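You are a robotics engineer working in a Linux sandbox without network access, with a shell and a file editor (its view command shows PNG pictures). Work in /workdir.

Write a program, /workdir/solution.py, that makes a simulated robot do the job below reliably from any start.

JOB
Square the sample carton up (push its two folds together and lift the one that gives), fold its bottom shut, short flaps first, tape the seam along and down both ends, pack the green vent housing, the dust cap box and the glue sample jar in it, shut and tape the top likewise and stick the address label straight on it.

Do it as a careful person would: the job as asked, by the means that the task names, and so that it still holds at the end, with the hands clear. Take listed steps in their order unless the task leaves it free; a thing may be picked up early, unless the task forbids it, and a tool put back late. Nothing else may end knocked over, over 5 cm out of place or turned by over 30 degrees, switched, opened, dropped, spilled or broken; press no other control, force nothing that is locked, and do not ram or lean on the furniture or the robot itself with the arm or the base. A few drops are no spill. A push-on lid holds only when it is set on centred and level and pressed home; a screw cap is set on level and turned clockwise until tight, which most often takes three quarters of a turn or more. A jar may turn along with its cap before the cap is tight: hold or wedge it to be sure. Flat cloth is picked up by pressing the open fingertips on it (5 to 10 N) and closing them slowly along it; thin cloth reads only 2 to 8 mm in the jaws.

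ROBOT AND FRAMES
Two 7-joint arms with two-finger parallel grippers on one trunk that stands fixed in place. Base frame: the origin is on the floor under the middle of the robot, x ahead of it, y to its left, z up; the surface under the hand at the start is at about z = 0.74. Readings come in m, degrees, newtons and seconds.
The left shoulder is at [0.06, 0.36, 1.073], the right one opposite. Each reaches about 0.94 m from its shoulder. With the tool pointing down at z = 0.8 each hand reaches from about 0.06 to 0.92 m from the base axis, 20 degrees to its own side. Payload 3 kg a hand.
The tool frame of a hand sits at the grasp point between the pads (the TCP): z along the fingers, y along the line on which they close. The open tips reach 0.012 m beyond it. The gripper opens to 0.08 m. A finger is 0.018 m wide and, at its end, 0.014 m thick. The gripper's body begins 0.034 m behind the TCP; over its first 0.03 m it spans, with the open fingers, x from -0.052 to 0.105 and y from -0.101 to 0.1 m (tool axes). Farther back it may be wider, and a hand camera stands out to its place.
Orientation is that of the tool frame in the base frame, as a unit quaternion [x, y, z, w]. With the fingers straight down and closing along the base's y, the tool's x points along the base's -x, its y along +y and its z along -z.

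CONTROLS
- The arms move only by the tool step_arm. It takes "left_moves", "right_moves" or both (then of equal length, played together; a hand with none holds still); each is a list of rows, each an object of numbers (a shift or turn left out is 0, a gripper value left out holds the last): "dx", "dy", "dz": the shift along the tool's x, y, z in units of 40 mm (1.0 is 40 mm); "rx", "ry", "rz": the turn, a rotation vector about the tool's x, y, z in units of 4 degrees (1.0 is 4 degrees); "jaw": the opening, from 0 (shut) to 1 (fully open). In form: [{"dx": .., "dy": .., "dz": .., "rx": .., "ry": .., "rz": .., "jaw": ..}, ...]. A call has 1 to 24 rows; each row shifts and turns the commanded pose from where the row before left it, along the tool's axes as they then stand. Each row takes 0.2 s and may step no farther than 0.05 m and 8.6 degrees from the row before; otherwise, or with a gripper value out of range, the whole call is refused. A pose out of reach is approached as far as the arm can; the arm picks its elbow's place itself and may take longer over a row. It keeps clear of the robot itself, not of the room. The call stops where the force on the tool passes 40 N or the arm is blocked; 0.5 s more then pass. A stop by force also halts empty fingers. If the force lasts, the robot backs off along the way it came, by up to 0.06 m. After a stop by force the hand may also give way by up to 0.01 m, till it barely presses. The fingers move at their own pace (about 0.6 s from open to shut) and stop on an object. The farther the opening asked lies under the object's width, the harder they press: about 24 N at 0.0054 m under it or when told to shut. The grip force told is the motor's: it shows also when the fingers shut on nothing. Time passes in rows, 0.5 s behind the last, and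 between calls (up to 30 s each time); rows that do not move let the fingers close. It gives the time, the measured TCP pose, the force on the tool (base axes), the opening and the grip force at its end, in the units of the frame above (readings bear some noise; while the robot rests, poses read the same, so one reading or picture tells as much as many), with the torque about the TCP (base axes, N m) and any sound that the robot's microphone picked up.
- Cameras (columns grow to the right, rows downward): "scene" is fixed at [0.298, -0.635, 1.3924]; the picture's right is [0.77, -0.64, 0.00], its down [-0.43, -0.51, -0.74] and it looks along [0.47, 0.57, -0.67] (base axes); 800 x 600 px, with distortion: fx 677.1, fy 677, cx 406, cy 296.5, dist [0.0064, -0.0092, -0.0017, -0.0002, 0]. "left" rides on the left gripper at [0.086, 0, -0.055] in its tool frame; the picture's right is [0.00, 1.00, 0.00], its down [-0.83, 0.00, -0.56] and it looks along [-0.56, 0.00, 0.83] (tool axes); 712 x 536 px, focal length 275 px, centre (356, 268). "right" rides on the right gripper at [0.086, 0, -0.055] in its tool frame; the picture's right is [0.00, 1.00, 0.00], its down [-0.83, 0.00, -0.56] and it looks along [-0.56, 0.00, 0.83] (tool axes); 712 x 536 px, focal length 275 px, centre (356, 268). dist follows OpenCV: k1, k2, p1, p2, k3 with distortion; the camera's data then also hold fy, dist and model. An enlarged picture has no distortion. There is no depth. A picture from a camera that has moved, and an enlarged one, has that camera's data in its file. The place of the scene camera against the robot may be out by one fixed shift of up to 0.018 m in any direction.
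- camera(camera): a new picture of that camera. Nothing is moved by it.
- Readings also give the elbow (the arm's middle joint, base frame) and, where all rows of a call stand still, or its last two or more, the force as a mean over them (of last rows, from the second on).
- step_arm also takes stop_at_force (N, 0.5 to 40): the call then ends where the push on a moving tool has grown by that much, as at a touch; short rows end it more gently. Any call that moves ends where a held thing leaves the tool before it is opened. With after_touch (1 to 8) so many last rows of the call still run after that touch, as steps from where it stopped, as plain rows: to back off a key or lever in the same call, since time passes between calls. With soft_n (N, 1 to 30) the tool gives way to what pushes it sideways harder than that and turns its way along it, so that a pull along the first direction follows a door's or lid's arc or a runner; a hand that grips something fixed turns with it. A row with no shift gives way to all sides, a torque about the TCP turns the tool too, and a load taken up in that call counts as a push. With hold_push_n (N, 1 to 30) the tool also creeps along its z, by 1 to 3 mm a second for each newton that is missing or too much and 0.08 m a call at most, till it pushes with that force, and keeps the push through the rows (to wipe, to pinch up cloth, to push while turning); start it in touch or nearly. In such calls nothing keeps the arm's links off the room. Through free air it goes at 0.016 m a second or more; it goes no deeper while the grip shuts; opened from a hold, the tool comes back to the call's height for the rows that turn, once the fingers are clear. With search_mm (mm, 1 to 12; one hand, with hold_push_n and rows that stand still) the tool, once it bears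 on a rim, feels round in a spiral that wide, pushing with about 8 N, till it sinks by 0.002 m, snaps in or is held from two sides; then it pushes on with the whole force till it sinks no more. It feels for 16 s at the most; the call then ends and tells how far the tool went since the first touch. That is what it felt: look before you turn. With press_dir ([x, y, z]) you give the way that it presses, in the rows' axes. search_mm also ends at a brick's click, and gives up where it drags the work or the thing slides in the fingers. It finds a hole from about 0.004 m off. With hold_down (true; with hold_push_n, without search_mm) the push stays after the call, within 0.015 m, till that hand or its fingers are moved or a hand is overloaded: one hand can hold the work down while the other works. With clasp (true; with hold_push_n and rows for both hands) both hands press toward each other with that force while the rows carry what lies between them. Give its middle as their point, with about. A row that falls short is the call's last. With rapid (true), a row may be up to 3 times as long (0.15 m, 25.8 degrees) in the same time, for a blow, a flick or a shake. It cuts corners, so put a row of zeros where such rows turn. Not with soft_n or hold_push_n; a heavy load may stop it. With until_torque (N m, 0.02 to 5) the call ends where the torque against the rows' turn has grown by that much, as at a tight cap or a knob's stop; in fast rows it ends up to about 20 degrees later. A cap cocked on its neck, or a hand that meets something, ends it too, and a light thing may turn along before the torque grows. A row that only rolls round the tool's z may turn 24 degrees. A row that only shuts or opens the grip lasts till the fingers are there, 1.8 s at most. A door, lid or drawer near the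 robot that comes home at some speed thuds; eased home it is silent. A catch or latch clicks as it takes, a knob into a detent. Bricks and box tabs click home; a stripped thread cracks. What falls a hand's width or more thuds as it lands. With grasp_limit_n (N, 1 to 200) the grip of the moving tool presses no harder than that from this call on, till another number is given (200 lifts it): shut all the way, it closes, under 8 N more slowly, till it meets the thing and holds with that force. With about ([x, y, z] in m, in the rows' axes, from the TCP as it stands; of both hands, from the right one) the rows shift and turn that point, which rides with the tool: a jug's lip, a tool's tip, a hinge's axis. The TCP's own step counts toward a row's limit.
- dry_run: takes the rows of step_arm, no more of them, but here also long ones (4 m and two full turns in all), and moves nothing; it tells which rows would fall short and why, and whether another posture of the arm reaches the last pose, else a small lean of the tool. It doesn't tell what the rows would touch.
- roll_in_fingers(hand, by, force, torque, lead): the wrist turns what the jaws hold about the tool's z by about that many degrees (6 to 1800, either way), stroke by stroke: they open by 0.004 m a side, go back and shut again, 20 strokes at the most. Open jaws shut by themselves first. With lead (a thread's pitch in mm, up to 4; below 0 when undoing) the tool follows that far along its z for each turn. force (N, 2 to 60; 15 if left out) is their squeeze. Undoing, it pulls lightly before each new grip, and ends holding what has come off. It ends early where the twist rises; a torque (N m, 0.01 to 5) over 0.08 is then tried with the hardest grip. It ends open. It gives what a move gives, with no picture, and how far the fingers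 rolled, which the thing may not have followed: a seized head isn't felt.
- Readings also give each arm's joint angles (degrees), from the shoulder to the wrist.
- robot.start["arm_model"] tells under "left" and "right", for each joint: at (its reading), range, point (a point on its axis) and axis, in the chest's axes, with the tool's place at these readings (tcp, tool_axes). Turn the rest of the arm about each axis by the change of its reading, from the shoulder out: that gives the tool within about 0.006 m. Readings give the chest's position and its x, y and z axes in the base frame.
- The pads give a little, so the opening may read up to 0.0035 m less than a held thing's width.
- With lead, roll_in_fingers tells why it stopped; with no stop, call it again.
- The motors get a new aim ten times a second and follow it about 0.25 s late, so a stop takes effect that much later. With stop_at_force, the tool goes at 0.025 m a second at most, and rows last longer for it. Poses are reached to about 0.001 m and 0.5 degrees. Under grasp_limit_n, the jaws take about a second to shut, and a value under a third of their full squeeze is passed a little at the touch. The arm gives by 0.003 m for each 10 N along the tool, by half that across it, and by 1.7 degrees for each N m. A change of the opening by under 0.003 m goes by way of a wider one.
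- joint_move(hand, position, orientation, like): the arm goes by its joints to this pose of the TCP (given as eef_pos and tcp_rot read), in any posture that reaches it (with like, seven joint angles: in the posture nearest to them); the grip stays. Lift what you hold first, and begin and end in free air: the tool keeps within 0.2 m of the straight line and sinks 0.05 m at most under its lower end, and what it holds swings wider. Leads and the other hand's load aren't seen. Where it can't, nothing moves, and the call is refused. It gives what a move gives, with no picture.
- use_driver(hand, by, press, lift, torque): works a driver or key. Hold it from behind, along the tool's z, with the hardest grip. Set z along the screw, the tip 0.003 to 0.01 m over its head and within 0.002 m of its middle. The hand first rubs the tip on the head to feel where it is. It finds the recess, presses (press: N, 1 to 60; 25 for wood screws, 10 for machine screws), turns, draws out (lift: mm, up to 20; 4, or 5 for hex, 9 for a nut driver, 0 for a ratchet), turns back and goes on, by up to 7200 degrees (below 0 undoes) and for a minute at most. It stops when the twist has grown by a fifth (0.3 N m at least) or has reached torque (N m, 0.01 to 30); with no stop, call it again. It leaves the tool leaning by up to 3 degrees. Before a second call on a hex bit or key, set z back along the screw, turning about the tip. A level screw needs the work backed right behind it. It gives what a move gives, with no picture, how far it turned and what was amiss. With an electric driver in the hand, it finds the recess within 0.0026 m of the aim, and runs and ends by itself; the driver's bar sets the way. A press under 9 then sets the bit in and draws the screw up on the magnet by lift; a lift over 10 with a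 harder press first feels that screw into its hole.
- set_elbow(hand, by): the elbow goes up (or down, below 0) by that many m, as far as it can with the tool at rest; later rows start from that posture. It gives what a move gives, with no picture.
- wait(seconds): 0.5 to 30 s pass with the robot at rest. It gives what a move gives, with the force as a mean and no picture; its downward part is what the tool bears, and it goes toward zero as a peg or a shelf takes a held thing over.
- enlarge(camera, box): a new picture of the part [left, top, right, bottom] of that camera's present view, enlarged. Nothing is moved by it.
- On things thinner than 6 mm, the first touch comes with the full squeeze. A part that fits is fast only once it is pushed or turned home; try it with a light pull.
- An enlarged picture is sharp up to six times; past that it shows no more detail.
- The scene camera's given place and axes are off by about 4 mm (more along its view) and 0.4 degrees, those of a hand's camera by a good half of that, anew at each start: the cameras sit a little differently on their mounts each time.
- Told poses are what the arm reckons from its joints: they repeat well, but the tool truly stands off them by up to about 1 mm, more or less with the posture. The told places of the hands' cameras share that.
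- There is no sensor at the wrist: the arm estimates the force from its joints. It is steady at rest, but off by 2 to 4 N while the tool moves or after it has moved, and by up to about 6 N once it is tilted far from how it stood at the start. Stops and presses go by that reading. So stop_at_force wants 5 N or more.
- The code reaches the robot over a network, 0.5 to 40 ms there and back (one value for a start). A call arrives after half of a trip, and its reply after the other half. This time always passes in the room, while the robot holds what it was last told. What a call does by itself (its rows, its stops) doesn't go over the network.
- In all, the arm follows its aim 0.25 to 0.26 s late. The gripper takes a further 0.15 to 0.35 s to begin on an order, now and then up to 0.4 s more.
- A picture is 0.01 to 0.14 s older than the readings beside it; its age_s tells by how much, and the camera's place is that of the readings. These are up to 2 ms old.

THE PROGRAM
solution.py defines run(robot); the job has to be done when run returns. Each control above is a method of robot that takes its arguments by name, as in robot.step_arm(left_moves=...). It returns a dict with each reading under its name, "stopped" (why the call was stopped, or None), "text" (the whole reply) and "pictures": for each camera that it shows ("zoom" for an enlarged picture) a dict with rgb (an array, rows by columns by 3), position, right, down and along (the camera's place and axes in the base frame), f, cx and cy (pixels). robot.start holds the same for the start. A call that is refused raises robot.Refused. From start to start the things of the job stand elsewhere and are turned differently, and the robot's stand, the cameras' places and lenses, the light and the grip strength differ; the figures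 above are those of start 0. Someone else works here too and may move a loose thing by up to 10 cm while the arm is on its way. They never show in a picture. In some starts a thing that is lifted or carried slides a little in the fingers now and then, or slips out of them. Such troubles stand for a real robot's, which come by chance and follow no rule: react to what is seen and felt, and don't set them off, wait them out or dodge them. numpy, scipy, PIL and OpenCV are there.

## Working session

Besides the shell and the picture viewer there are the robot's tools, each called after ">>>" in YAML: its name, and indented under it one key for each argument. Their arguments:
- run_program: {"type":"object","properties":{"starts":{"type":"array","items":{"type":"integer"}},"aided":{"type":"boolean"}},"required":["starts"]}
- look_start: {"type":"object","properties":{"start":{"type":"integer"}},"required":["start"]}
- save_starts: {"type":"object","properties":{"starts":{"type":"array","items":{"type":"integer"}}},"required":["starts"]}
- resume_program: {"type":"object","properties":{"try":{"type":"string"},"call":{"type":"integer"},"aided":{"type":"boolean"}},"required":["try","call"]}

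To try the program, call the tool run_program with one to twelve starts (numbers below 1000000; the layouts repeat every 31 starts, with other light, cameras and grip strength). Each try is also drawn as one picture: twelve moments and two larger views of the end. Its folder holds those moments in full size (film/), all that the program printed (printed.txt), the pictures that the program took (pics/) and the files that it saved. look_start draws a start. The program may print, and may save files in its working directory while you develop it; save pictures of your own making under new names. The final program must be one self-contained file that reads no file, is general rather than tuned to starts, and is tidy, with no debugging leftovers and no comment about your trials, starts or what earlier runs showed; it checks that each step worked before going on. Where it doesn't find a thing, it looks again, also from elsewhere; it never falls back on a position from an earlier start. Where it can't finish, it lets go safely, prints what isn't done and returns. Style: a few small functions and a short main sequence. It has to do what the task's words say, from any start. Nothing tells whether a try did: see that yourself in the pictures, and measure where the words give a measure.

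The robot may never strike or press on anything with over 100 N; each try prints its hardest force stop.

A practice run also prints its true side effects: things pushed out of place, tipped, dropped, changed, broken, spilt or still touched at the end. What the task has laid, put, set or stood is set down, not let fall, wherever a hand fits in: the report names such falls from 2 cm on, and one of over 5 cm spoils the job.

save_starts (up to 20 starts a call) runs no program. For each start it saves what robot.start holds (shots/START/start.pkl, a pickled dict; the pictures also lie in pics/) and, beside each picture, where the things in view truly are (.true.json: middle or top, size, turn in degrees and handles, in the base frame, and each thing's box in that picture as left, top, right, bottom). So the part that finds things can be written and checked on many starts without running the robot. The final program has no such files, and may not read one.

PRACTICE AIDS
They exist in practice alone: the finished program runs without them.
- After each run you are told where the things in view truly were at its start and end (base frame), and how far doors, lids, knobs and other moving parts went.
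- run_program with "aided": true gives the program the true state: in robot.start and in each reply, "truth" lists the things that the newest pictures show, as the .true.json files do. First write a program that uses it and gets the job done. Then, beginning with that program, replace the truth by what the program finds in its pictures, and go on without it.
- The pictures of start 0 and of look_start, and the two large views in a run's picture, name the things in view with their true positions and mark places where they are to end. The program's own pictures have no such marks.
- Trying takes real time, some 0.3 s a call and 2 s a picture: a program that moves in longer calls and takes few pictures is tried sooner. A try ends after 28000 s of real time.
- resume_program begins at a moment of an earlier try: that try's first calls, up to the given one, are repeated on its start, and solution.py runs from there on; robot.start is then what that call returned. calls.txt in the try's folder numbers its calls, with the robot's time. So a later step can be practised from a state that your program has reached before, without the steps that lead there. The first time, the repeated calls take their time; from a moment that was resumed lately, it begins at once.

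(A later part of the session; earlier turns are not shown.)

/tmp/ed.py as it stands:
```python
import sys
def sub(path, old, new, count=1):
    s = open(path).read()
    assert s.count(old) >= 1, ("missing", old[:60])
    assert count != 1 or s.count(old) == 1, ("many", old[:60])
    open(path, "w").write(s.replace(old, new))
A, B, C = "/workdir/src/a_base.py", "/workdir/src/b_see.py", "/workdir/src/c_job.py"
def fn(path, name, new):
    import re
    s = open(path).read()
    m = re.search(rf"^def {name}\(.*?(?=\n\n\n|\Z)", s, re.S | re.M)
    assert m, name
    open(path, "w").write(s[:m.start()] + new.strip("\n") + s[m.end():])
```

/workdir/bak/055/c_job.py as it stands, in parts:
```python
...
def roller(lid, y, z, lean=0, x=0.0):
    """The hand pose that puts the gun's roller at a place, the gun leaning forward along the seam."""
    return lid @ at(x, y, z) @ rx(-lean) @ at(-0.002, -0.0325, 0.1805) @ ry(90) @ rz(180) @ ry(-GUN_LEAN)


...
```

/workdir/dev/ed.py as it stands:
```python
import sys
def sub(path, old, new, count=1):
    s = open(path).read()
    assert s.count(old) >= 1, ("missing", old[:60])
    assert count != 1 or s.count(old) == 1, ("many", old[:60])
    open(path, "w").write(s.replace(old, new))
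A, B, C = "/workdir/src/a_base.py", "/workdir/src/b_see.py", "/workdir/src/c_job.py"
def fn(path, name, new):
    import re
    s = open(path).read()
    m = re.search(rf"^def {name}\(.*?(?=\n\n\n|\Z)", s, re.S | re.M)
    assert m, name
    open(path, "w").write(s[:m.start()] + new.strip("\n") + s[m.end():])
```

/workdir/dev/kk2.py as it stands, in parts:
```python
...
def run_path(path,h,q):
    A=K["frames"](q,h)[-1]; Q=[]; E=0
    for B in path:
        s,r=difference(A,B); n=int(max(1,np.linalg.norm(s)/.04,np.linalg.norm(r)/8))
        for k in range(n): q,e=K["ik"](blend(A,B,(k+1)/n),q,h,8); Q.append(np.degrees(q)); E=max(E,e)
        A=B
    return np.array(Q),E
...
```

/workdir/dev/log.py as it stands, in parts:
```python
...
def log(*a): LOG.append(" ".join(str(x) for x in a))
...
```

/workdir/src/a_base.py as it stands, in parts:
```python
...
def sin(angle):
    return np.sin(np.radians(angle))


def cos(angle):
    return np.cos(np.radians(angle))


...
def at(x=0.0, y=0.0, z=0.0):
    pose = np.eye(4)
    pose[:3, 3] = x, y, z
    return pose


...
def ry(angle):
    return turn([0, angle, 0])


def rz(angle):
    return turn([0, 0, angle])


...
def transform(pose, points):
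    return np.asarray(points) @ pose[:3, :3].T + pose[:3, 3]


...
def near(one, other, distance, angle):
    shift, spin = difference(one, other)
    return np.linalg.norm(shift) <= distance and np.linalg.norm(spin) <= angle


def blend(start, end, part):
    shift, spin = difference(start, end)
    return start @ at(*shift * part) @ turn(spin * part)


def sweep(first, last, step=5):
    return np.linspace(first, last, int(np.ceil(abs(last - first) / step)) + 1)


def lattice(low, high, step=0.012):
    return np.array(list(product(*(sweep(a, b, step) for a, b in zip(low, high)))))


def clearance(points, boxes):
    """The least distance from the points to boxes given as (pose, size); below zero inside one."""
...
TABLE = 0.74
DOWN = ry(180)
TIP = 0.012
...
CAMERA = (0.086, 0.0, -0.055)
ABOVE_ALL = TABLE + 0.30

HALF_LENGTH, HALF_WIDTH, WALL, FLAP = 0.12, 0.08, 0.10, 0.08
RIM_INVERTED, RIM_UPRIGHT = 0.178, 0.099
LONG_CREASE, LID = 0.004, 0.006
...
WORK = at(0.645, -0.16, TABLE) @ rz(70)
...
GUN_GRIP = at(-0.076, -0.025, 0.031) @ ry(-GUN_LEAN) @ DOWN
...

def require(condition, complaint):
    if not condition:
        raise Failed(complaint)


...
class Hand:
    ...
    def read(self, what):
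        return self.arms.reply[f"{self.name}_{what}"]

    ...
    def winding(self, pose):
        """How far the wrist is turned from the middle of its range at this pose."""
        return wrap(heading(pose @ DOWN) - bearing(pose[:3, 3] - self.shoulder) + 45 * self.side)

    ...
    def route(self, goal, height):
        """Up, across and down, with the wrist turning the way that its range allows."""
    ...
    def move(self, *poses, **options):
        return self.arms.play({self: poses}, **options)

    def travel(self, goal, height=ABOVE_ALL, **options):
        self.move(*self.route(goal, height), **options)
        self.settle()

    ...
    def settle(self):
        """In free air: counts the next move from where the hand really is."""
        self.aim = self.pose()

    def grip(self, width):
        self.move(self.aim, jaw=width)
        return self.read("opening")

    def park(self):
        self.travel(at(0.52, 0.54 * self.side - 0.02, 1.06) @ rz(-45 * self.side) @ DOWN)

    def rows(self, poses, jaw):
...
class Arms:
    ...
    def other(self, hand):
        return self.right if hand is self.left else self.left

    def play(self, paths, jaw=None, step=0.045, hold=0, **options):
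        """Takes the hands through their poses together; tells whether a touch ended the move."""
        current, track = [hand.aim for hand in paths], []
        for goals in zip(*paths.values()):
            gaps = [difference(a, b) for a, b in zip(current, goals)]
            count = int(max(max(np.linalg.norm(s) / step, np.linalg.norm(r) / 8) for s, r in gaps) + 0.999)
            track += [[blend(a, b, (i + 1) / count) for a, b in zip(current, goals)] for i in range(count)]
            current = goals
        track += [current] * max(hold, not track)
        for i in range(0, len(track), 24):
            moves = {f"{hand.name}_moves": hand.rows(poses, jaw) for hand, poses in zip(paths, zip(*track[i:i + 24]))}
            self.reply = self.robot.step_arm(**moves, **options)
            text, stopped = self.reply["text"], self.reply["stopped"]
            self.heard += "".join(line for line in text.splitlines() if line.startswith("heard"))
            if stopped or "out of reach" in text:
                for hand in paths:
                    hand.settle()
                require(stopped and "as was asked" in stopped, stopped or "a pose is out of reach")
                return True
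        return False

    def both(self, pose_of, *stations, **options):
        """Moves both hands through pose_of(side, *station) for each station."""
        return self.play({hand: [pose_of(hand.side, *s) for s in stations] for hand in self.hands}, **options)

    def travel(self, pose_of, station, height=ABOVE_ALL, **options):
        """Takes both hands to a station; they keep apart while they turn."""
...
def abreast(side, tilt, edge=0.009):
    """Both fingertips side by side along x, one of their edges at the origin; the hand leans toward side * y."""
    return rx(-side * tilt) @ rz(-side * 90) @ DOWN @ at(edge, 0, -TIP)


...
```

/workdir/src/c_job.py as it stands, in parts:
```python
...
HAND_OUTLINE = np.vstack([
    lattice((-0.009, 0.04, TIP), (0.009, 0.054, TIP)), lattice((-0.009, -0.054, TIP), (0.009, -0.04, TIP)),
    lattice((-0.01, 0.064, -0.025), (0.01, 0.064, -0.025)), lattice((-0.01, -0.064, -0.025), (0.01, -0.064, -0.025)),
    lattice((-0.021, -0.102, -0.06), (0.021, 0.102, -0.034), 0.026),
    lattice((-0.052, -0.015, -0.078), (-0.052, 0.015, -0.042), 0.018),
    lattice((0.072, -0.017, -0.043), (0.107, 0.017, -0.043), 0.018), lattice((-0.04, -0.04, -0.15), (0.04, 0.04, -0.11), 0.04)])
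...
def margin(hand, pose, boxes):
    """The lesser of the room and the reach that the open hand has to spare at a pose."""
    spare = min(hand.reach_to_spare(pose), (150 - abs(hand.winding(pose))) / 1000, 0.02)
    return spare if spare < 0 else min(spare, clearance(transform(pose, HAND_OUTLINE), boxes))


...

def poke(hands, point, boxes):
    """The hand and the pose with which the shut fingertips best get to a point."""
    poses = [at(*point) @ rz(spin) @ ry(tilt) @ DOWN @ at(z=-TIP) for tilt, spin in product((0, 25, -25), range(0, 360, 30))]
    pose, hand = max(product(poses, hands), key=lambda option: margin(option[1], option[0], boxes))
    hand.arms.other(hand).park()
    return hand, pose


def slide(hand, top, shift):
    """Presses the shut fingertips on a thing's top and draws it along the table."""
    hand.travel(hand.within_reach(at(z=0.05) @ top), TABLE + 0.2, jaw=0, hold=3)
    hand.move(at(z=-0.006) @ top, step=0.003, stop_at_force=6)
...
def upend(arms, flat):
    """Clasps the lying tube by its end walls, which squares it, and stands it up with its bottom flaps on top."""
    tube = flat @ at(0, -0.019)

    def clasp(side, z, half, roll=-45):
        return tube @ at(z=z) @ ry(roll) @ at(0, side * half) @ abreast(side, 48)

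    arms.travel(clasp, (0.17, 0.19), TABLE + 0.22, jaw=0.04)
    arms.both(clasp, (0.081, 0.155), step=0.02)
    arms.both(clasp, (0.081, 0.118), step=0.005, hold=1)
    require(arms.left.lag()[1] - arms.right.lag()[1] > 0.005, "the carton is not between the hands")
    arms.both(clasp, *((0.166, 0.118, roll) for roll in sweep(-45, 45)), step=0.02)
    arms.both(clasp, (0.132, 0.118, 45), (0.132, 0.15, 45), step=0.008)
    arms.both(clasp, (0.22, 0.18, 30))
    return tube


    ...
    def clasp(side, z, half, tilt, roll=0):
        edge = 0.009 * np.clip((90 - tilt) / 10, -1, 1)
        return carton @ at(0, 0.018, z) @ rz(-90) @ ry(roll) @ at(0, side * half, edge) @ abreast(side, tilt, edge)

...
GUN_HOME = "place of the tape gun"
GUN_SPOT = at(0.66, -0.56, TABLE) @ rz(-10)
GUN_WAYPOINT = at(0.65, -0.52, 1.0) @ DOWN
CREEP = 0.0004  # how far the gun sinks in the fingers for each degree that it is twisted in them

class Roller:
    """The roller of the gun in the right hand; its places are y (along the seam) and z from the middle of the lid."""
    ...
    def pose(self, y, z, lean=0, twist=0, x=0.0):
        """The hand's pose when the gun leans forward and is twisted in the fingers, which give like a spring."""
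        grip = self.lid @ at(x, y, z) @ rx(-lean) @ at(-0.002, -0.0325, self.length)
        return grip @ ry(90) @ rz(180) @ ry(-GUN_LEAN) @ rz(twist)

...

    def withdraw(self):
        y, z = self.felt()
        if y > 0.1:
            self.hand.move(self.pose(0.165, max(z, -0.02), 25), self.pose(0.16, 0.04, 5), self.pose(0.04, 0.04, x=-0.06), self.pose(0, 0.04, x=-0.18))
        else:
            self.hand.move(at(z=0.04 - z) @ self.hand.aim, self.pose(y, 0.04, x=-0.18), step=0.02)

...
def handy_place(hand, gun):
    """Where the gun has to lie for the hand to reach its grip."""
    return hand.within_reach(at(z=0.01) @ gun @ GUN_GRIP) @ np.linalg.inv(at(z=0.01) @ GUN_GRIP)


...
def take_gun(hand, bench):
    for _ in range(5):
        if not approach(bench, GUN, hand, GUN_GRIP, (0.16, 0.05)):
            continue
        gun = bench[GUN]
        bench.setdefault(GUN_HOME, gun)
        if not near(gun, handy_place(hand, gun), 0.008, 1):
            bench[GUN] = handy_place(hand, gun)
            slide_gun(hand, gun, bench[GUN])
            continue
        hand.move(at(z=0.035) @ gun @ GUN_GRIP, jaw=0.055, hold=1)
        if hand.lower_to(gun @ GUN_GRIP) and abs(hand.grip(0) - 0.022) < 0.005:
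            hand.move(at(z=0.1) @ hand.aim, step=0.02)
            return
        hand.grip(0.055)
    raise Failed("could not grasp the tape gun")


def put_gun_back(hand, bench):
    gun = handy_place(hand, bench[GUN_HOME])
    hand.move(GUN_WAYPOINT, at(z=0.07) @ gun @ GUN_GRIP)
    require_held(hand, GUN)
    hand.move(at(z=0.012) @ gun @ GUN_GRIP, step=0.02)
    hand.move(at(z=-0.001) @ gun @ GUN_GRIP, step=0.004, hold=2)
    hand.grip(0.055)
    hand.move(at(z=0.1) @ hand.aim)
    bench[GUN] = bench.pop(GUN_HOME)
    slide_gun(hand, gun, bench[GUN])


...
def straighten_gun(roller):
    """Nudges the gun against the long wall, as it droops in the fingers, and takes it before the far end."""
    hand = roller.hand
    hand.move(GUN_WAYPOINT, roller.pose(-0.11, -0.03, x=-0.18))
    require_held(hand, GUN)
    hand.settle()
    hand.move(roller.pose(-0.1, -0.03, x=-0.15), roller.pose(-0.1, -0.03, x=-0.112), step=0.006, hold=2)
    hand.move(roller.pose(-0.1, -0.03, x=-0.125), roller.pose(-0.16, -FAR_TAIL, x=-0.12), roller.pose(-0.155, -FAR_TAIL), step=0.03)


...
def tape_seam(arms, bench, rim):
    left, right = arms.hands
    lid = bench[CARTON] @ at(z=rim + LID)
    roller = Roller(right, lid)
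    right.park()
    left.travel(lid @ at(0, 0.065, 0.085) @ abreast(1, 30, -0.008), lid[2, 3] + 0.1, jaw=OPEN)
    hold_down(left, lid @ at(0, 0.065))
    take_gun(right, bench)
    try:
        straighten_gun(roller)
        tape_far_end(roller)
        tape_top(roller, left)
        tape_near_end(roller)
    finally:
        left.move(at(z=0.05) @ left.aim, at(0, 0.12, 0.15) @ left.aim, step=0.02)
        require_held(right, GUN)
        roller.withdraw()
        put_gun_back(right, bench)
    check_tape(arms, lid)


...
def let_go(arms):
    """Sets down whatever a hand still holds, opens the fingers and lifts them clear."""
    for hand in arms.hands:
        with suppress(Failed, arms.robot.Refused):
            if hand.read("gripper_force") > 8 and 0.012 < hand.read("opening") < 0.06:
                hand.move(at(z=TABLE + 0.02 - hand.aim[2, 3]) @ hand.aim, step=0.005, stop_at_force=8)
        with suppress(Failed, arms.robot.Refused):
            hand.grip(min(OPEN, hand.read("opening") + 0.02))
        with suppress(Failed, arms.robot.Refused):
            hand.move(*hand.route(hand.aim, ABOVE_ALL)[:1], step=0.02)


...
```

```bash
cd /workdir && grep -h " park" runs/076*/log.txt | sed -E 's/.*(park[^ ]*) ([LR]).* q\((.*)\).*/\2 \3/' | sort | uniq -c | sort -k2,2 -k1,1nr | awk '{print}' | shuf -n 40 --random-source=solution.py | sort -k2; cat dev/kk2.py; cat dev/kk.py | head -40; ls dev
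```

```text
exec(open('/workdir/dev/kk.py').read())
def run_path(path,h,q):
    A=K["frames"](q,h)[-1]; Q=[]; E=0
    for B in path:
        s,r=difference(A,B); n=int(max(1,np.linalg.norm(s)/.04,np.linalg.norm(r)/8))
        for k in range(n): q,e=K["ik"](blend(A,B,(k+1)/n),q,h,8); Q.append(np.degrees(q)); E=max(E,e)
        A=B
    return np.array(Q),E
if __name__=="__main__":
  for r0,tilt in ((-45,48),(-35,46),(-30,46),(-25,46)):
    print("roll",r0,"tilt",tilt)
    for x,y in ((.605,-.22),(.65,-.25),(.61,-.1),(.65,-.17)):
        tube=at(x,y-.012,TABLE); o=[]
        for side,h,qs in ((1,"left",[(-15,17,37,123,14,36,-79),(10,21,10,112,23,43,-87),(-42,48,69,110,-34,48,-52)]),(-1,"right",[(11,15,-12,125,11,41,-11)])):
            cl=lambda z,half,roll=r0: tube@at(z=z)@ry(roll)@at(0,side*half)@abreast(side,tilt)
            for q in qs:
                Q,E=run_path([cl(.22,.19),cl(.081,.155),cl(.081,.12)]+[cl(.166,.12,r) for r in sweep(r0,r0+90,15)]+[cl(.132,.12,r0+90),cl(.132,.15,r0+90)],h,np.radians(q))
                o.append(f"{h[0]} e{E*1000:.0f} q4>{Q[:,3].min():.0f} q6>{Q[:,5].min():.0f} q7>{Q[:,6].min():.0f}")
        print("  ",x,y," | ".join(o))
# loads kinematics (K) and the program (globals)
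import numpy as np
K = {}; exec(open('/workdir/dev/mock.py').read(), K); exec(open('/workdir/dev/col.py').read(), K)
exec("".join(open('/workdir/src/' + f).read() for f in ("a_base.py", "b_see.py", "c_job.py")))
np.set_printoptions(precision=3, suppress=True, linewidth=200)
aid.py
col.py
collect.py
e1.py
e2.py
e3.py
ed.py
edges.pkl
fo.py
guns.pkl
guns.py
kin.py
kk.py
kk2.py
lab.py
label_ok.py
lay.py
lib.py
lib0.py
log.py
mock.py
mock2.py
mont.py
off.py
ov.py
pics.py
plan.py
sq.py
t_chk.py
t_edge.py
t_loc.py
tail.py
tails.py
vis.py
x1.py
x_fall.py
x_gun.py
```

```bash
cd /workdir && python3 - <<'E'
import re,glob,numpy as np
for h in 'LR':
    Q=[]
    for f in glob.glob('runs/07[2368]*/log.txt'):
        for l in open(f):
            m=re.search(r'<park '+h+r'.* q\((.*?)\)',l)
            if m: Q.append(eval(m[1]))
    Q=np.array(Q); med=np.median(Q,0); print(h,len(Q),med,Q.min(0),Q.max(0)); d=abs(Q-med).max(1); print(np.percentile(d,[50,80,90,95,99]))
E
cat dev/mock.py; cat dev/col.py; cat dev/mock2.py | head -60
```

```text
L 65 [-12. -10.  -7. 131.  -2.  58. -63.] [-124  -19  -58  129  -31   58  -68] [ 43  30 111 132   5  66 -41]
[  7.   38.2  53.   54.8 118. ]
R 192 [-13.  -7. -10. 128.  -2.  59. -68.] [ -64  -10  -42   80  -87   58 -209] [ 20  79 103 129   3 124 -64]
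[  4.   10.   19.9 141.  141. ]
# kinematic stand-in for the robot, for offline checks of reach
exec(open('/workdir/dev/off.py').read())
class Mock:
    class Refused(Exception): pass
    def __init__(s, poses, truth=(), q=None):
        s.q = {}; s.cmd = {}; s.truth = list(truth); s.t = 0; s.o = dict(left=.08, right=.08)
        for h, path in poses.items():
            s.q[h] = track(path, h, show=False)[0] if q is None else ik(path[-1], np.radians(q[h]), h)[0]; s.cmd[h] = path[-1]
        s.start = s.read("")
    def read(s, text):
        r = dict(text=text, stopped=None, clock=s.t, truth=s.truth, pictures=dict(left=None, right=None, scene=None, zoom=None))
        for h in s.q:
            M = frames(s.q[h], h)[-1]
            r.update({h + "_eef_pos": M[:3, 3], h + "_tcp_rot": Rot.from_matrix(M[:3, :3]).as_quat(), h + "_force": [0, 0, 0], h + "_moment": [0, 0, 0], h + "_opening": s.o[h], h + "_gripper_force": 0, h + "_joint angles": np.degrees(s.q[h])})
        return r
    def step_arm(s, left_moves=None, right_moves=None, **kw):
        text = ""
        for h, rows in (("left", left_moves), ("right", right_moves)):
            worst = 0; marg = 999
            for row in rows or []:
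                g = lambda k: row.get(k, 0)
                s.cmd[h] = s.cmd[h] @ T(V(g("dx"), g("dy"), g("dz")) * .04, Rot.from_rotvec(V(g("rx"), g("ry"), g("rz")) * 4, degrees=True).as_matrix())
                s.q[h], w, m = track([s.cmd[h]], h, s.q[h], False); worst = max(worst, w); marg = min(marg, m)
                if "jaw" in row: s.o[h] = row["jaw"] * .08
            if worst > .003 or marg < 8: text += f" !!{h} err {worst*1000:.0f} marg {marg:.0f}"
        s.t += .5 + .2 * len(left_moves or right_moves)
        return s.read(text)
    def camera(s, **kw): return s.read("")
    enlarge = wait = camera
# rough collision shapes of arm and hand
def hand_boxes(w):
    f = [((-.01, s * w / 2, -.012), (.01, s * (w / 2 + .015), .012)) for s in (1, -1)] + [((-.011, s * w / 2, -.034), (.011, s * (w / 2 + .025), -.012)) for s in (1, -1)]
    return dict(fing=f, bar=[((-.02, -.102, -.06), (.02, .102, -.034)), ((-.026, -.1, -.095), (.026, .1, -.06))],
                cam=[((.072, -.017, -.082), (.107, .017, -.043)), ((.02, -.008, -.085), (.08, .008, -.06))], blk=[((-.052, -.015, -.078), (-.02, .015, -.042))])
def surf(lo, hi, d=.012):
    lo, hi = np.minimum(lo, hi), np.maximum(lo, hi)
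    g = np.stack(np.meshgrid(*[np.linspace(a, b, int((b - a) / d) + 2) for a, b in zip(lo, hi)]), -1).reshape(-1, 3)
    return g[((g == lo) | (g == hi)).any(1)]
def sdf(P, M, lo, hi):
    lo, hi = np.minimum(lo, hi), np.maximum(lo, hi)
    q = abs((P - M[:3, 3]) @ M[:3, :3] - (lo + hi) / 2) - (hi - lo) / 2
_pc = {}
def parts(q, h, w):
    F = frames(q, h); M = F[-1]; k = round(w, 3)
    if k not in _pc: _pc[k] = {n: np.vstack([surf(*b) for b in bs]) for n, bs in hand_boxes(k).items()}
    out = {n: (P @ M[:3, :3].T + M[:3, 3], 0) for n, P in _pc[k].items()}
    seg = lambda A, a, b, n=6: np.linspace(a, b, n) @ A[:3, :3].T + A[:3, 3]
    ring = np.array([[.044 * cos(a), .044 * sin(a), z] for a in range(0, 360, 20) for z in (-.105, -.125)])
    out["flange"] = (ring @ M[:3, :3].T + M[:3, 3], 0)
    out["l7"] = (seg(M, V(0, 0, -.145), V(0, 0, -.245)), .044)
    out["l6"] = (seg(F[5], V(0, 0, -.06), V(0, 0, .01)), .052)
    out["l5"] = (seg(F[4], V(0, 0, -.384), V(0, 0, -.2), 8), .056)
    out["l5b"] = (seg(F[4], V(0, .08, -.2), V(0, .08, 0), 8), .035)
    return out
def between(qa, wa, qb, wb):
    A, Bp = parts(qa, "left", wa), parts(qb, "right", wb); best = (9, "")
    for P, q, h, w, f in ((A, qb, "right", wb, "{}-{}"), (Bp, qa, "left", wa, "{1}-{0}")):
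        M = frames(q, h)[-1]
        for n, (pts, r) in P.items():
            if np.linalg.norm(pts - M[:3, 3], axis=1).min() > .25: continue
            for m, bs in hand_boxes(w).items():
                best = min(best, (min(sdf(pts, M, *b).min() for b in bs) - r, f.format(n, m)))
    for n, (p, r) in A.items():
        for m, (p2, r2) in Bp.items():
            if (r or n == "flange") and (r2 or m == "flange"): best = min(best, (np.linalg.norm(p[:, None] - p2, axis=2).min() - r - r2, f"{n}-{m}"))
    return best
def against(q, h, w, obst, skip=()):
    best = (9, "")
    for n, (pts, r) in parts(q, h, w).items():
        for m, box in obst.items():
            if n == "fing" and m.startswith(tuple(skip) or "?"): continue
            best = min(best, (sdf(pts, *box).min() - r, f"{h[0]}.{n}-{m}"))
    return best
# kinematic + rough collision dry run of the whole program
import sys, types, numpy as np, pickle, os
K = {}; exec(open('/workdir/dev/mock.py').read(), K); exec(open('/workdir/dev/col.py').read(), K); exec(open('/workdir/dev/lay.py').read(), K)
def dry(n, first=0, last=99, lim=.004, pre=""):
    S = {}; exec("".join(open('/workdir/' + f).read() for f in ("src/a_base.py", "src/c_job.py", "dev/log.py", "dev/aid.py")) + pre, S)
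    S["MOCK"] = True; at, rz, V = S["at"], S["rz"], K["V"]
    d = K["layout"](n); c, y = K["flat"](d); d["sample carton"] = dict(name="sample carton", centre=c, yaw=y, tilt=0)
    known = pickle.load(open('/workdir/dev/guns.pkl', 'rb')) if os.path.exists('/workdir/dev/guns.pkl') else {}
    if n in known: d.update(known[n])
    d.setdefault("red tape gun", dict(name="red tape gun", centre=[.8, c[1] - .46, .769], yaw=0, tilt=0))
    st = pickle.load(open(f'/workdir/shots/{n}/start.pkl', 'rb'))
    pose = {h: [K["T"](st[h + "_eef_pos"], K["Rot"].from_quat(st[h + "_tcp_rot"]).as_matrix())] for h in ("left", "right")}
    m = K["Mock"](pose, d.values(), {h: st[h + "_joint angles"] for h in pose})
    out = {}; held = {}; box = {}
    def note(k, v):
        k = (S["STAGE"], k[0], k[1]); out[k] = min(out.get(k, 9e9), v)
    old = S["begin"]
    def begin(name, arms, bench):
        S["STAGE"] = name; S["B_"] = bench
        if S["GUN"] not in bench:
            for k in S["NAMES"]: bench[k] = S["true_pose"](k)
            S["neighbour"](bench)
    S["begin"] = begin
    def caller():
        f = sys._getframe(1); o = []
        while f: o.append(f.f_code.co_name); f = f.f_back
        return o
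    def step(left_moves=None, right_moves=None, **kw):
        st = caller(); tag = [x for x in st if x not in ("step", "call", "play", "_play", "move", "both")][:2]; tag = "<".join(tag)
        mv = {h: r for h, r in (("left", left_moves), ("right", right_moves)) if r}; bench = S["B_"]; stage = S["STAGE"]; W = bench.get(S["CARTON"])
        ob = dict(table=(at(.54, 0, .74), V(0, -1, -.04), V(.7, 1, 0)), board=(at(.95, -.3, .74) @ S["ry"](25), V(0, -.3, 0), V(.01, .3, .3)))
        L = S["true_pose"](S["LABEL"]); ob["feeder"] = (L, V(-.033, -.06, 0), V(.085, .06, .075))
        if "label" not in stage: ob["label"] = (L, V(-.057, -.038, .07), V(0, .038, .076))
        if "tape" not in stage: G = S["true_pose"](S["GUN"]); ob["gun"] = (G, V(-.05, -.05, 0), V(.05, .05, .054)); ob["gunh"] = (G, V(-.19, -.036, 0), V(0, -.014, .046))
        for k, s in S["GOODS"].items():
            if k in bench and k not in held.values() and first <= 1: ob["good " + k[:3]] = (S["true_pose"](k), V(-s[0] / 2, -s[1] / 2, 0), V(s[0] / 2, s[1] / 2, s[2]))
        hh = {"tape the bottom": .184, "tape the top": .105, "stick the label on": .105, "fold the bottom": .17, "fold the top": .095}.get(stage)
        if hh: ob["carton"] = (W, V(-.083, -.123, 0), V(.083, .123, hh))
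        if "pack_one" in st:
            for s in (1, -1):
                ob[f"carton end{s}"] = (W, V(-.08, s * .12, 0), V(.08, s * .123, .18)); ob[f"carton side{s}"] = (W, V(s * .08, -.12, 0), V(s * .083, .12, .103))
                ob[f"carton flap{s}"] = (W @ at(s * .08, 0, .103) @ S["ry"](s * 52), V(-.0015, -.12, 0), V(.0015, .12, .08))
        for i in range(len(next(iter(mv.values())))):
            for h, rows in mv.items():
                g = lambda k: rows[i].get(k, 0); was = m.cmd[h]
                m.cmd[h] = m.cmd[h] @ at(*V(g("dx"), g("dy"), g("dz")) * .04) @ S["turn"](V(g("rx"), g("ry"), g("rz")) * 4)
                if "slide_free" in st and max(was[2, 3], m.cmd[h][2, 3]) < .795:
                    k = min(S["GOODS"], key=lambda k: K["dist"](S["true_pose"](k), was)); t = d[S["NAMES"][k]]; t["centre"] = t["centre"] + (m.cmd[h] - was)[:3, 3] * (1, 1, 0); ob.pop("good " + k[:3], 0)
                m.q[h], w, mg = K["track"]([m.cmd[h]], h, m.q[h], False)
                if w > .003: note((tag, h[0] + " REACH"), -w * 1000)
                elif mg < 5: note((tag, h[0] + " joint margin"), mg)
                if "jaw" in rows[i]:
                    m.o[h] = rows[i]["jaw"] * .08
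                    if m.o[h] == 0:
                        if "take_gun" in st: m.o[h] = .022
                        if "bring_to_work" in st: m.o[h] = .003
                        if "pick_up" in st:
                            k = min(S["GOODS"], key=lambda k: K["dist"](S["true_pose"](k), m.cmd[h])); held[h] = k; m.o[h] = S["GOODS"][k][1]; box[h] = np.linalg.inv(m.cmd[h]) @ S["true_pose"](k)
                    elif h in held:
                        P = m.cmd[h] @ box[h]; t = d[S["NAMES"][held.pop(h)]]; t["centre"] = P[:3, 3]; t["yaw"] = S["heading"](P)
```

```bash
cd /workdir && cat > /tmp/g.py <<'E'
exec(open('/workdir/dev/kk2.py').read().split('if __name__')[0])
G=np.vstack([lattice((-.189,-.036,.012),(-.061,-.014,.046)),[(.054*cos(a),.054*sin(a),z) for a in range(0,360,20) for z in (0,.057)],lattice((.09,-.075,0),(.125,-.03,.057))])
Gt=transform(np.linalg.inv(GUN_GRIP),G)
class H: pass
for rim in (RIM_INVERTED,RIM_UPRIGHT):
  R=Roller(None,WORK@at(z=rim+LID))
  up=R.pose(-0.11,-0.03,x=-0.18); low=at(z=RIM_UPRIGHT-rim)@up
  for wp in [at(.72,-.52,TABLE+.05)@GUN_GRIP, at(.72,-.52,TABLE+.05)@rz(-20)@GUN_GRIP]:
    print(rim,wp[:3,3],low[:3,3])
    for p in np.linspace(0,1,9):
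        M=blend(wp,low,p); P=transform(M,Gt); print('  ',round(p,2),'gun z',round(P[:,2].min()-TABLE,3),'hand z',round(transform(M,HAND_OUTLINE)[:,2].min()-TABLE,3),'carton',round(clearance(P,[(WORK,(.166,.246,rim+.06))]),3),'xmax',P[:,0].max().round(3))
    for g in (at(.73,-.45,TABLE)@rz(15),at(.85,-.75,TABLE)@rz(-15)):
        Q,E=run_path([at(z=.1)@g@GUN_GRIP,at(z=.04)@g@GUN_GRIP,wp,low,up],"right",np.radians([-13,-7,-10,128,-2,59,-68])); print('   kin',round(E,4),Q[-1].round(),Q.min(0).round(),Q.max(0).round())
        Q,E=run_path([at(z=.1)@g@GUN_GRIP,GUN_WAYPOINT,up],"right",np.radians([-13,-7,-10,128,-2,59,-68])); print('   old',round(E,4),Q[-1].round())
E
python3 /tmp/g.py
```

```text
0.178 [ 0.644 -0.545  0.821] [ 0.717 -0.38   0.996]
   0.0 gun z 0.05 hand z 0.068 carton 0.187 xmax 0.845
   0.12 gun z 0.035 hand z 0.081 carton 0.174 xmax 0.851
   0.25 gun z 0.02 hand z 0.096 carton 0.164 xmax 0.846
   0.38 gun z 0.007 hand z 0.112 carton 0.153 xmax 0.832
   0.5 gun z -0.002 hand z 0.132 carton 0.143 xmax 0.81
   0.62 gun z -0.003 hand z 0.156 carton 0.128 xmax 0.804
   0.75 gun z 0.006 hand z 0.18 carton 0.115 xmax 0.8
   0.88 gun z 0.025 hand z 0.196 carton 0.096 xmax 0.801
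   1.0 gun z 0.054 hand z 0.212 carton 0.068 xmax 0.801
   kin 0.0 [-21.  23.   3. 105.  81.  81.  53.] [-21.  -3.  -9.  93.   1.  20. -63.] [ -8.  36.   3. 128.  82.  83.  53.]
   old 0.0 [-14.  23.  -5. 105.  83.  84.  53.]
   kin 0.0 [-22.  23.   4. 105.  81.  81.  53.] [-22.  -0. -14.  58.   0.  20. -64.] [ -9.  65.   4. 124.  82.  83.  53.]
   old 0.0 [-14.  23.  -5. 105.  83.  84.  53.]
0.178 [ 0.64  -0.517  0.821] [ 0.717 -0.38   0.996]
   0.0 gun z 0.05 hand z 0.068 carton 0.187 xmax 0.827
   0.12 gun z 0.033 hand z 0.083 carton 0.175 xmax 0.824
   0.25 gun z 0.017 hand z 0.099 carton 0.164 xmax 0.814
   0.38 gun z 0.004 hand z 0.116 carton 0.143 xmax 0.799
   0.5 gun z -0.003 hand z 0.136 carton 0.119 xmax 0.795
   0.62 gun z -0.003 hand z 0.159 carton 0.108 xmax 0.793
   0.75 gun z 0.006 hand z 0.185 carton 0.105 xmax 0.795
   0.88 gun z 0.025 hand z 0.198 carton 0.093 xmax 0.798
   1.0 gun z 0.054 hand z 0.212 carton 0.068 xmax 0.801
   kin 0.0 [-18.  23.  -1. 105.  82.  83.  53.] [-18.  -3. -17.  98.   1.  18. -63.] [  4.  33.  -1. 128.  83.  83.  53.]
   old 0.0 [-14.  23.  -5. 105.  83.  84.  53.]
   kin 0.0 [-19.  23.   1. 105.  82.  82.  53.] [-22.  -0. -16.  58.   0.  18. -64.] [  2.  65.   1. 124.  83.  82.  53.]
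   old 0.0 [-14.  23.  -5. 105.  83.  84.  53.]
0.099 [ 0.644 -0.545  0.821] [ 0.717 -0.38   0.995]
   0.0 gun z 0.05 hand z 0.068 carton 0.187 xmax 0.845
   0.12 gun z 0.035 hand z 0.081 carton 0.174 xmax 0.851
   0.25 gun z 0.02 hand z 0.096 carton 0.164 xmax 0.846
   0.38 gun z 0.007 hand z 0.112 carton 0.153 xmax 0.832
   0.5 gun z -0.002 hand z 0.132 carton 0.143 xmax 0.81
   0.62 gun z -0.003 hand z 0.156 carton 0.132 xmax 0.804
   0.75 gun z 0.006 hand z 0.18 carton 0.12 xmax 0.8
   0.88 gun z 0.025 hand z 0.196 carton 0.103 xmax 0.801
   1.0 gun z 0.054 hand z 0.212 carton 0.068 xmax 0.801
   kin 0.0 [-21.  30.   3. 105.  82.  80.  46.] [-21.  -3.  -9.  93.   1.  20. -63.] [ -8.  36.   3. 128.  82.  83.  46.]
   old 0.0 [-17.  30.  -2. 105.  84.  82.  46.]
   kin 0.0 [-22.  30.   4. 105.  82.  80.  46.] [-22.  -0. -14.  58.   0.  20. -64.] [ -9.  65.   4. 124.  82.  83.  46.]
   old 0.0 [-16.  30.  -3. 105.  84.  82.  46.]
0.099 [ 0.64  -0.517  0.821] [ 0.717 -0.38   0.995]
   0.0 gun z 0.05 hand z 0.068 carton 0.187 xmax 0.827
   0.12 gun z 0.033 hand z 0.083 carton 0.175 xmax 0.824
   0.25 gun z 0.017 hand z 0.099 carton 0.164 xmax 0.814
   0.38 gun z 0.004 hand z 0.116 carton 0.146 xmax 0.799
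   0.5 gun z -0.003 hand z 0.136 carton 0.14 xmax 0.795
   0.62 gun z -0.003 hand z 0.159 carton 0.128 xmax 0.793
   0.75 gun z 0.006 hand z 0.185 carton 0.116 xmax 0.795
   0.88 gun z 0.025 hand z 0.198 carton 0.1 xmax 0.798
   1.0 gun z 0.054 hand z 0.212 carton 0.068 xmax 0.801
   kin 0.0 [-18.  30.  -0. 105.  83.  81.  46.] [-18.  -3. -17.  98.   1.  18. -63.] [  4.  33.  -0. 128.  83.  82.  46.]
   old 0.0 [-17.  30.  -2. 105.  84.  82.  46.]
   kin 0.0 [-19.  30.   1. 105.  83.  81.  46.] [-22.  -0. -16.  58.   0.  18. -64.] [  2.  65.   1. 124.  83.  82.  46.]
   old 0.0 [-16.  30.  -3. 105.  84.  82.  46.]
```

```bash
cd /workdir && grep -h "see carton" runs/07*/log.txt | awk '{split($5,a,","); if (a[1]>15||a[1]<-15||a[2]>15||a[2]<-15) print}' | head -30; grep -c "see carton" runs/07*/log.txt | awk -F: '{s+=$2} END {print s}'; grep -H "TROUBLE" runs/07[2-7]*/log.txt | cut -c1-170 | head -50
```

```text
60
runs/073_start113/log.txt:   TROUBLE the flat carton does not slide into place
runs/073_start113/log.txt:   TROUBLE the tape does not cover the seam and both ends
runs/073_start114/log.txt:   TROUBLE the tape does not cover the seam and both ends
runs/076_start124/log.txt:   TROUBLE stopped in row 8 (left hand): the held thing left the tool; the commanded pose is now the measured one
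runs/076_start124/log.txt:   TROUBLE the tape gun has slipped out of the fingers
runs/076_start124/log.txt:   TROUBLE the tape gun is not to be seen
runs/076_start124/log.txt:   TROUBLE the tape gun is not to be seen
runs/076_start124/log.txt:   TROUBLE tape seam does not work
runs/076_start125/log.txt:   TROUBLE stopped in row 18 (left hand): the held thing left the tool; the commanded pose is now the measured one
runs/076_start125/log.txt:   TROUBLE stopped in row 3 (left hand): the force on the tool passed its limit at 40 N (the readings are from after the stop); the commanded po
runs/076_start126/log.txt:   TROUBLE stopped in row 1 (right hand): the held thing left the tool; the commanded pose is now the measured one
runs/076_start126/log.txt:   TROUBLE the tape gun is not to be seen
runs/076_start126/log.txt:   TROUBLE the tape gun is not to be seen
runs/076_start126/log.txt:   TROUBLE tape seam does not work
runs/076_start129/log.txt:   TROUBLE stopped in row 4 (left hand): the force on the tool passed its limit at 40 N (the readings are from after the stop); the commanded po
runs/076_start137/log.txt:   TROUBLE stopped in row 9 (left hand): the held thing left the tool; the commanded pose is now the measured one
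runs/076_start137/log.txt:   TROUBLE the dust cap box is not to be seen
runs/076_start137/log.txt:   TROUBLE the dust cap box is not to be seen
runs/076_start137/log.txt:   TROUBLE set aside does not work
runs/076_start143/log.txt:   TROUBLE stopped in row 7 (left hand): the held thing left the tool; the commanded pose is now the measured one
runs/076_start143/log.txt:   TROUBLE stopped in row 17 (left hand): the held thing left the tool; the commanded pose is now the measured one
runs/076_start148/log.txt:   TROUBLE stopped in row 8 (left hand): the force on the tool passed its limit at 40 N (the readings are from after the stop); the commanded po
```

```bash
cd /workdir && cat > /tmp/e.py <<'E'
exec(open('/workdir/dev/ed.py').read())
sub(A,'''def require(condition''','''class OutOfReach(Failed):
    """An arm did not get to a pose."""


def require(condition''')
sub(A,'''ABOVE_ALL = TABLE + 0.30
''','''ABOVE_ALL = TABLE + 0.30
AT_EASE = [-12, -8, -8, 130, -2, 58, -65]
''')
sub(A,'''    def park(self):
        self.travel(at(0.52, 0.54 * self.side - 0.02, 1.06) @ rz(-45 * self.side) @ DOWN)
''','''    def rise(self):
        for _ in range(12):
            with suppress(OutOfReach):
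                return self.move(self.route(self.aim, ABOVE_ALL)[0], step=0.025)

    def park(self):
        """Takes the hand out of the way and the arm back into an easy posture."""
        place = at(0.52, 0.54 * self.side - 0.02, 1.06) @ rz(-45 * self.side) @ DOWN
        try:
            self.travel(place)
        except OutOfReach:
            self.rise()
        if not near(self.aim, place, 0.02, 10) or abs(np.subtract(self.read("joint angles"), AT_EASE)).max() > 35:
            self.arms.reply = self.arms.robot.joint_move(hand=self.name, position=place[:3, 3].tolist(), like=AT_EASE,
                                                         orientation=Rotation.from_matrix(place[:3, :3]).as_quat().tolist())
            self.settle()
''')
sub(A,'''                require(stopped and "as was asked" in stopped, stopped or "a pose is out of reach")
''','''                if not stopped:
                    raise OutOfReach("a pose is out of reach")
                require("as was asked" in stopped, stopped)
''')
sub(C,'''    def clasp(side, z, half, roll=-45):
        return tube @ at(z=z) @ ry(roll) @ at(0, side * half) @ abreast(side, 48)''','''    def clasp(side, z, half, roll=0):
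        return tube @ at(z=z) @ ry(roll - 33) @ at(0, side * half) @ abreast(side, 46)''')
sub(C,'''for roll in sweep(-45, 45)), step=0.02)
    arms.both(clasp, (0.132, 0.118, 45), (0.132, 0.15, 45), step=0.008)
    arms.both(clasp, (0.22, 0.18, 30))''','''for roll in sweep(0, 90)), step=0.02)
    arms.both(clasp, (0.132, 0.118, 90), (0.132, 0.15, 90), step=0.008)
    arms.both(clasp, (0.22, 0.18, 65))''')
sub(C,'''        with suppress(Failed, arms.robot.Refused):
            hand.move(*hand.route(hand.aim, ABOVE_ALL)[:1], step=0.02)
''','''        with suppress(Failed, arms.robot.Refused):
            hand.rise()
    for hand in arms.hands:
        with suppress(Failed, arms.robot.Refused):
            hand.park()
''')
fn(C,'poke','''def poke(hands, point, boxes):
    """The hand and the pose with which the shut fingertips best get to a point."""
    def ease(option):
        pose, hand = option
        return margin(hand, pose, boxes) - pose[2, 2] / 20 - abs(hand.winding(pose)) / 20000

    poses = [at(*point) @ rz(spin) @ ry(tilt) @ DOWN @ at(z=-TIP) for tilt, spin in product((0, 25, -25), range(0, 360, 30))]
    pose, hand = max(product(poses, hands), key=ease)
    hand.arms.other(hand).park()
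    return hand, pose
''')
sub(C,'''GUN_WAYPOINT = at(0.65, -0.52, 1.0) @ DOWN
''','''GUN_CORNERS = transform(np.linalg.inv(GUN_GRIP), lattice((-0.19, -0.075, 0), (0.125, 0.054, 0.057), 1))
''')
sub(C,'''    def withdraw(self):''','''    def way_in(self):
        """The hand's way, low over the table, from the lying gun to the gun upright beside the carton."""
        upright = self.pose(-0.11, -0.03, x=-0.18)
        way = [blend(at(0.72, -0.52, TABLE) @ GUN_GRIP, upright, part) for part in sweep(0, 1, 0.06)]
        return [at(z=TABLE + 0.05 - transform(pose, GUN_CORNERS)[:, 2].min()) @ pose for pose in way] + [upright]

    def withdraw(self):''')
sub(C,'''            hand.move(at(z=0.1) @ hand.aim, step=0.02)
            return
        hand.grip(0.055)''','''            hand.move(at(z=0.05) @ hand.aim, step=0.02)
            return
        hand.grip(0.055)''')
sub(C,'''def put_gun_back(hand, bench):
    gun = handy_place(hand, bench[GUN_HOME])
    hand.move(GUN_WAYPOINT, at(z=0.07) @ gun @ GUN_GRIP)''','''def put_gun_back(roller, bench):
    hand, gun = roller.hand, handy_place(roller.hand, bench[GUN_HOME])
    hand.move(*roller.way_in()[::-1], at(z=0.05) @ gun @ GUN_GRIP)''')
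sub(C,'put_gun_back(right, bench)','put_gun_back(roller, bench)')
sub(C,'hand.move(GUN_WAYPOINT, roller.pose(-0.11, -0.03, x=-0.18))','hand.move(*roller.way_in())')
E
python3 /tmp/e.py; cat dev/vis.py; ./fl 078_start133 223 400 | head -80
```

```text
# offline harness: exec this; gives looks(), view(look), Fake
import sys, json, glob, pickle, re, time
sys.path.insert(0, '/workdir/dev')
from pics import looks
for f in ('src/a_base.py', 'src/b_see.py', 'src/c_job.py', 'dev/log.py'): exec(open('/workdir/' + f).read())
def picture(path):
    p = {k: (np.array(v) if isinstance(v, list) else v) for k, v in json.load(open(path[:-4] + '.json')).items()}
    p['rgb'] = cv2.imread(path)[:, :, ::-1].copy(); return p
MOUNT = np.array([[0, 1, 0], [-.8269, 0, -.5623], [-.5623, 0, .8269]]); MOUNT /= np.linalg.norm(MOUNT, axis=1)[:, None]
class Fake:
    def __init__(s): s.camera, s.gain = CAMERA, 1.0
    def set(s, p):
        s.p = p; T = np.eye(4); T[:3, :3] = np.array([p[k] for k in ('right', 'down', 'along')]).T @ MOUNT
        T[:3, 3] = p['position'] - T[:3, :3] @ (.0852, 0, -.0547); s.T = T; return s
    def pose(s): return s.T
    def look(s): return View(s.p, s)
HANDS = {}
def view(l):
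    D = l['file'].split('/pics')[0]; key = (D.split('start')[-1], l['cam'])
    if key not in HANDS:
        first = next(k for E in sorted(glob.glob(f'/workdir/runs/*_start{key[0]}')) if glob.glob(E + '/looks.pkl') for k in looks(E) if k['cam'] == l['cam'] and re.search('survey|calibrate', k['tag']))
        HANDS[key] = Fake().set(picture(first['file'])); calibrate(HANDS[key])
    return HANDS[key].set(picture(l['file'])).look()
def all_looks(rx_, runs='0[4-9]*'):
    return [l for D in sorted(glob.glob(f'/workdir/runs/{runs}')) if glob.glob(D + '/looks.pkl') for l in looks(D) if l['cam'] != 'scene' and re.search(rx_, l['tag'] + ' ' + l['cam'])]
def tag(l): return l['file'].split('runs/')[1].replace('/pics', '').replace('_start', 's')[:-4]
def sheet(tiles, cols, path='/workdir/v/m.jpg'):
    tiles = [np.uint8(np.clip(t, 0, 255)) for t in tiles]; tiles += [tiles[0] * 0] * (-len(tiles) % cols)
    cv2.imwrite(path, np.vstack([np.hstack(tiles[i:i + cols]) for i in range(0, len(tiles), cols)])[:, :, ::-1], [1, 90])
def ortho(v, pose, x0, x1, y0, y1, res, image=None):
    X, Y = np.meshgrid(np.arange(x0, x1 - 1e-9, res), np.arange(y1, y0 + 1e-9, -res))
    return v.sample(v.rgb if image is None else image, transform(pose, np.stack([X, Y, 0 * X], -1)))
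def grid(im,x0,y1,res,g):
    im=np.ascontiguousarray(im)
    for x in np.arange(-.5,.5,g):
        for y in np.arange(-.5,.5,g): cv2.circle(im,(int(round((x-x0)/res)),int(round((y1-y)/res))),2 if abs(x)+abs(y)<1e-6 else 0,(0,255,255),-1)
    return im
import os
if os.path.exists('/workdir/v/m.jpg'): os.remove('/workdir/v/m.jpg')
  225 see glue jar 605,327,1 err 0,-1,-89 | 1.00
  227 see glue jar 604,327,-8 err 0,0,82 | 1.00
   ! 233 grip<drop_good heard: thud
  236 see glue jar 796,88,-6 err 130,-19,-18 | 0.70 0.20 0.37
  238 see glue jar 533,59,7 err -133,8,-4 | 0.64 0.28 0.42
  240 see glue jar 546,92,-4 err -114,38,-16 | 0.53 0.24 0.39
  242 see glue jar 780,82,1 err 113,-21,-11 | 0.71 0.01 0.46
   TRUE glue jar [0.665, 0.079, 0.763] 12.0 87 True
  245 see dust cap box 816,268,65 err -1,0,-1 | 0.91
  247 see dust cap box 816,269,65 err 0,0,-1 | 0.92
   ! 253 grip<drop_good heard: thud
  256 see dust cap box on its side 783,235,10 err 10,0,0 | 0.95 0.91 0.95 0.87
  258 see dust cap box 792,237,-170 err 0,0,0 | 0.97 0.94 0.96 0.82
  260 see dust cap box on its side 790,243,9 err 1,-6,-1 | 0.80 0.82 0.90 0.83
  262 see dust cap box on its side 788,243,10 err 3,-6,0 | 1.00 0.99 1.00 0.79
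  269 see dust cap box 792,236,-170 err 0,1,0 | 0.98 0.93 0.93 0.84
  271 see dust cap box on its side 784,243,10 err 7,-7,0 | 0.96 0.93 0.96 0.82
  273 see dust cap box on its side 791,243,10 err 0,-7,0 | 0.79 0.82 0.90 0.81
  275 see dust cap box on its side 788,244,11 err 3,-7,1 | 1.00 0.90 1.00 0.79
   TRUE dust cap box [0.792, 0.237, 0.758] -170.0 0 True
  278 see vent housing 623,165,28 err 2,-1,0 | 0.97
  280 see vent housing 623,165,28 err 2,-1,0 | 0.90
  289 see vent housing upturned 621,131,5 err -2,-1,0 | 1.00 1.00 0.68
  291 see vent housing 621,130,4 err -2,-1,-1 | 0.99 0.92 0.58
  293 see vent housing upturned 622,132,5 err -1,0,0 | 1.00 1.00 0.72
  295 see vent housing upturned 622,131,5 err -1,0,0 | 1.00 1.00 0.70
   TRUE vent housing [0.623, 0.132, 0.755] 5.0 0 True
   X drop_good no room to grasp the glue jar
   TROUBLE no room to grasp the glue jar
  302 see glue jar 796,86,2 err 131,-19,-10 | 0.66 0.21 0.42
  304 see glue jar 533,60,7 err -132,10,-5 | 0.64 0.29 0.40
  306 see glue jar 828,-8,-11 err 142,-118,-23 | 0.44 0.17 0.43
  308 see glue jar on its side 953,2,159 err 267,-134,-33 | 0.42 0.02 0.53
   TRUE glue jar [0.664, 0.078, 0.763] 12.0 87 True
  311 see dust cap box 792,238,-170 err 0,-1,0 | 0.95
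  313 see dust cap box 791,237,-169 err 1,0,1 | 0.94
  322 see dust cap box on its side 772,236,-0 err 8,1,0 | 0.97 0.74 1.00 0.79
  324 see dust cap box on its side 773,243,-1 err 7,-6,0 | 0.99 0.97 1.00 0.80
  326 see dust cap box on its side 779,243,-2 err 1,-6,-0 | 0.76 0.83 0.88 0.77
  328 see dust cap box upturned 779,242,1 err 1,-5,2 | 0.96 1.00 1.00 0.79
  335 see dust cap box on its side 772,237,-1 err 8,0,0 | 0.99 0.76 1.00 0.79
  337 see dust cap box 780,237,180 err 0,0,0 | 1.00 0.97 0.99 0.80
  339 see dust cap box on its side 779,243,-1 err 1,-6,-0 | 0.76 0.82 0.89 0.78
  341 see dust cap box upturned 779,242,-0 err 1,-5,1 | 0.98 1.00 1.00 0.79
  348 see dust cap box on its side 772,236,-1 err 7,1,0 | 0.98 0.76 1.00 0.79
  350 see dust cap box on its side 773,243,-0 err 7,-5,0 | 0.97 0.94 1.00 0.82
  352 see dust cap box on its side 779,243,-1 err 1,-6,0 | 0.76 0.83 0.89 0.76
  354 see dust cap box on its side 777,242,-1 err 3,-5,0 | 0.95 0.91 1.00 0.79
  361 see dust cap box on its side 772,237,-1 err 8,0,0 | 0.99 0.77 1.00 0.79
  363 see dust cap box on its side 772,243,-1 err 8,-6,0 | 0.99 0.97 1.00 0.81
  365 see dust cap box on its side 779,243,-2 err 1,-6,-0 | 0.77 0.82 0.91 0.77
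  367 see dust cap box upturned 779,241,1 err 1,-4,2 | 0.95 1.00 1.00 0.79
   TRUE dust cap box [0.78, 0.237, 0.758] 179.0 0 True
  370 see vent housing 624,131,5 err 1,-1,0 | 0.99
  372 see vent housing 624,132,5 err 1,0,0 | 0.93
  381 see vent housing upturned 584,135,82 err -1,-1,-1 | 0.71 0.79 0.71
  383 see vent housing upturned 583,137,83 err 1,0,0 | 1.00 1.00 0.71
  385 see vent housing upturned 582,135,83 err -1,1,0 | 0.51 0.99 0.73
  387 see vent housing upturned 582,135,83 err -1,1,0 | 0.58 1.00 0.71
   TRUE vent housing [0.583, 0.136, 0.755] 83.0 180 True
```

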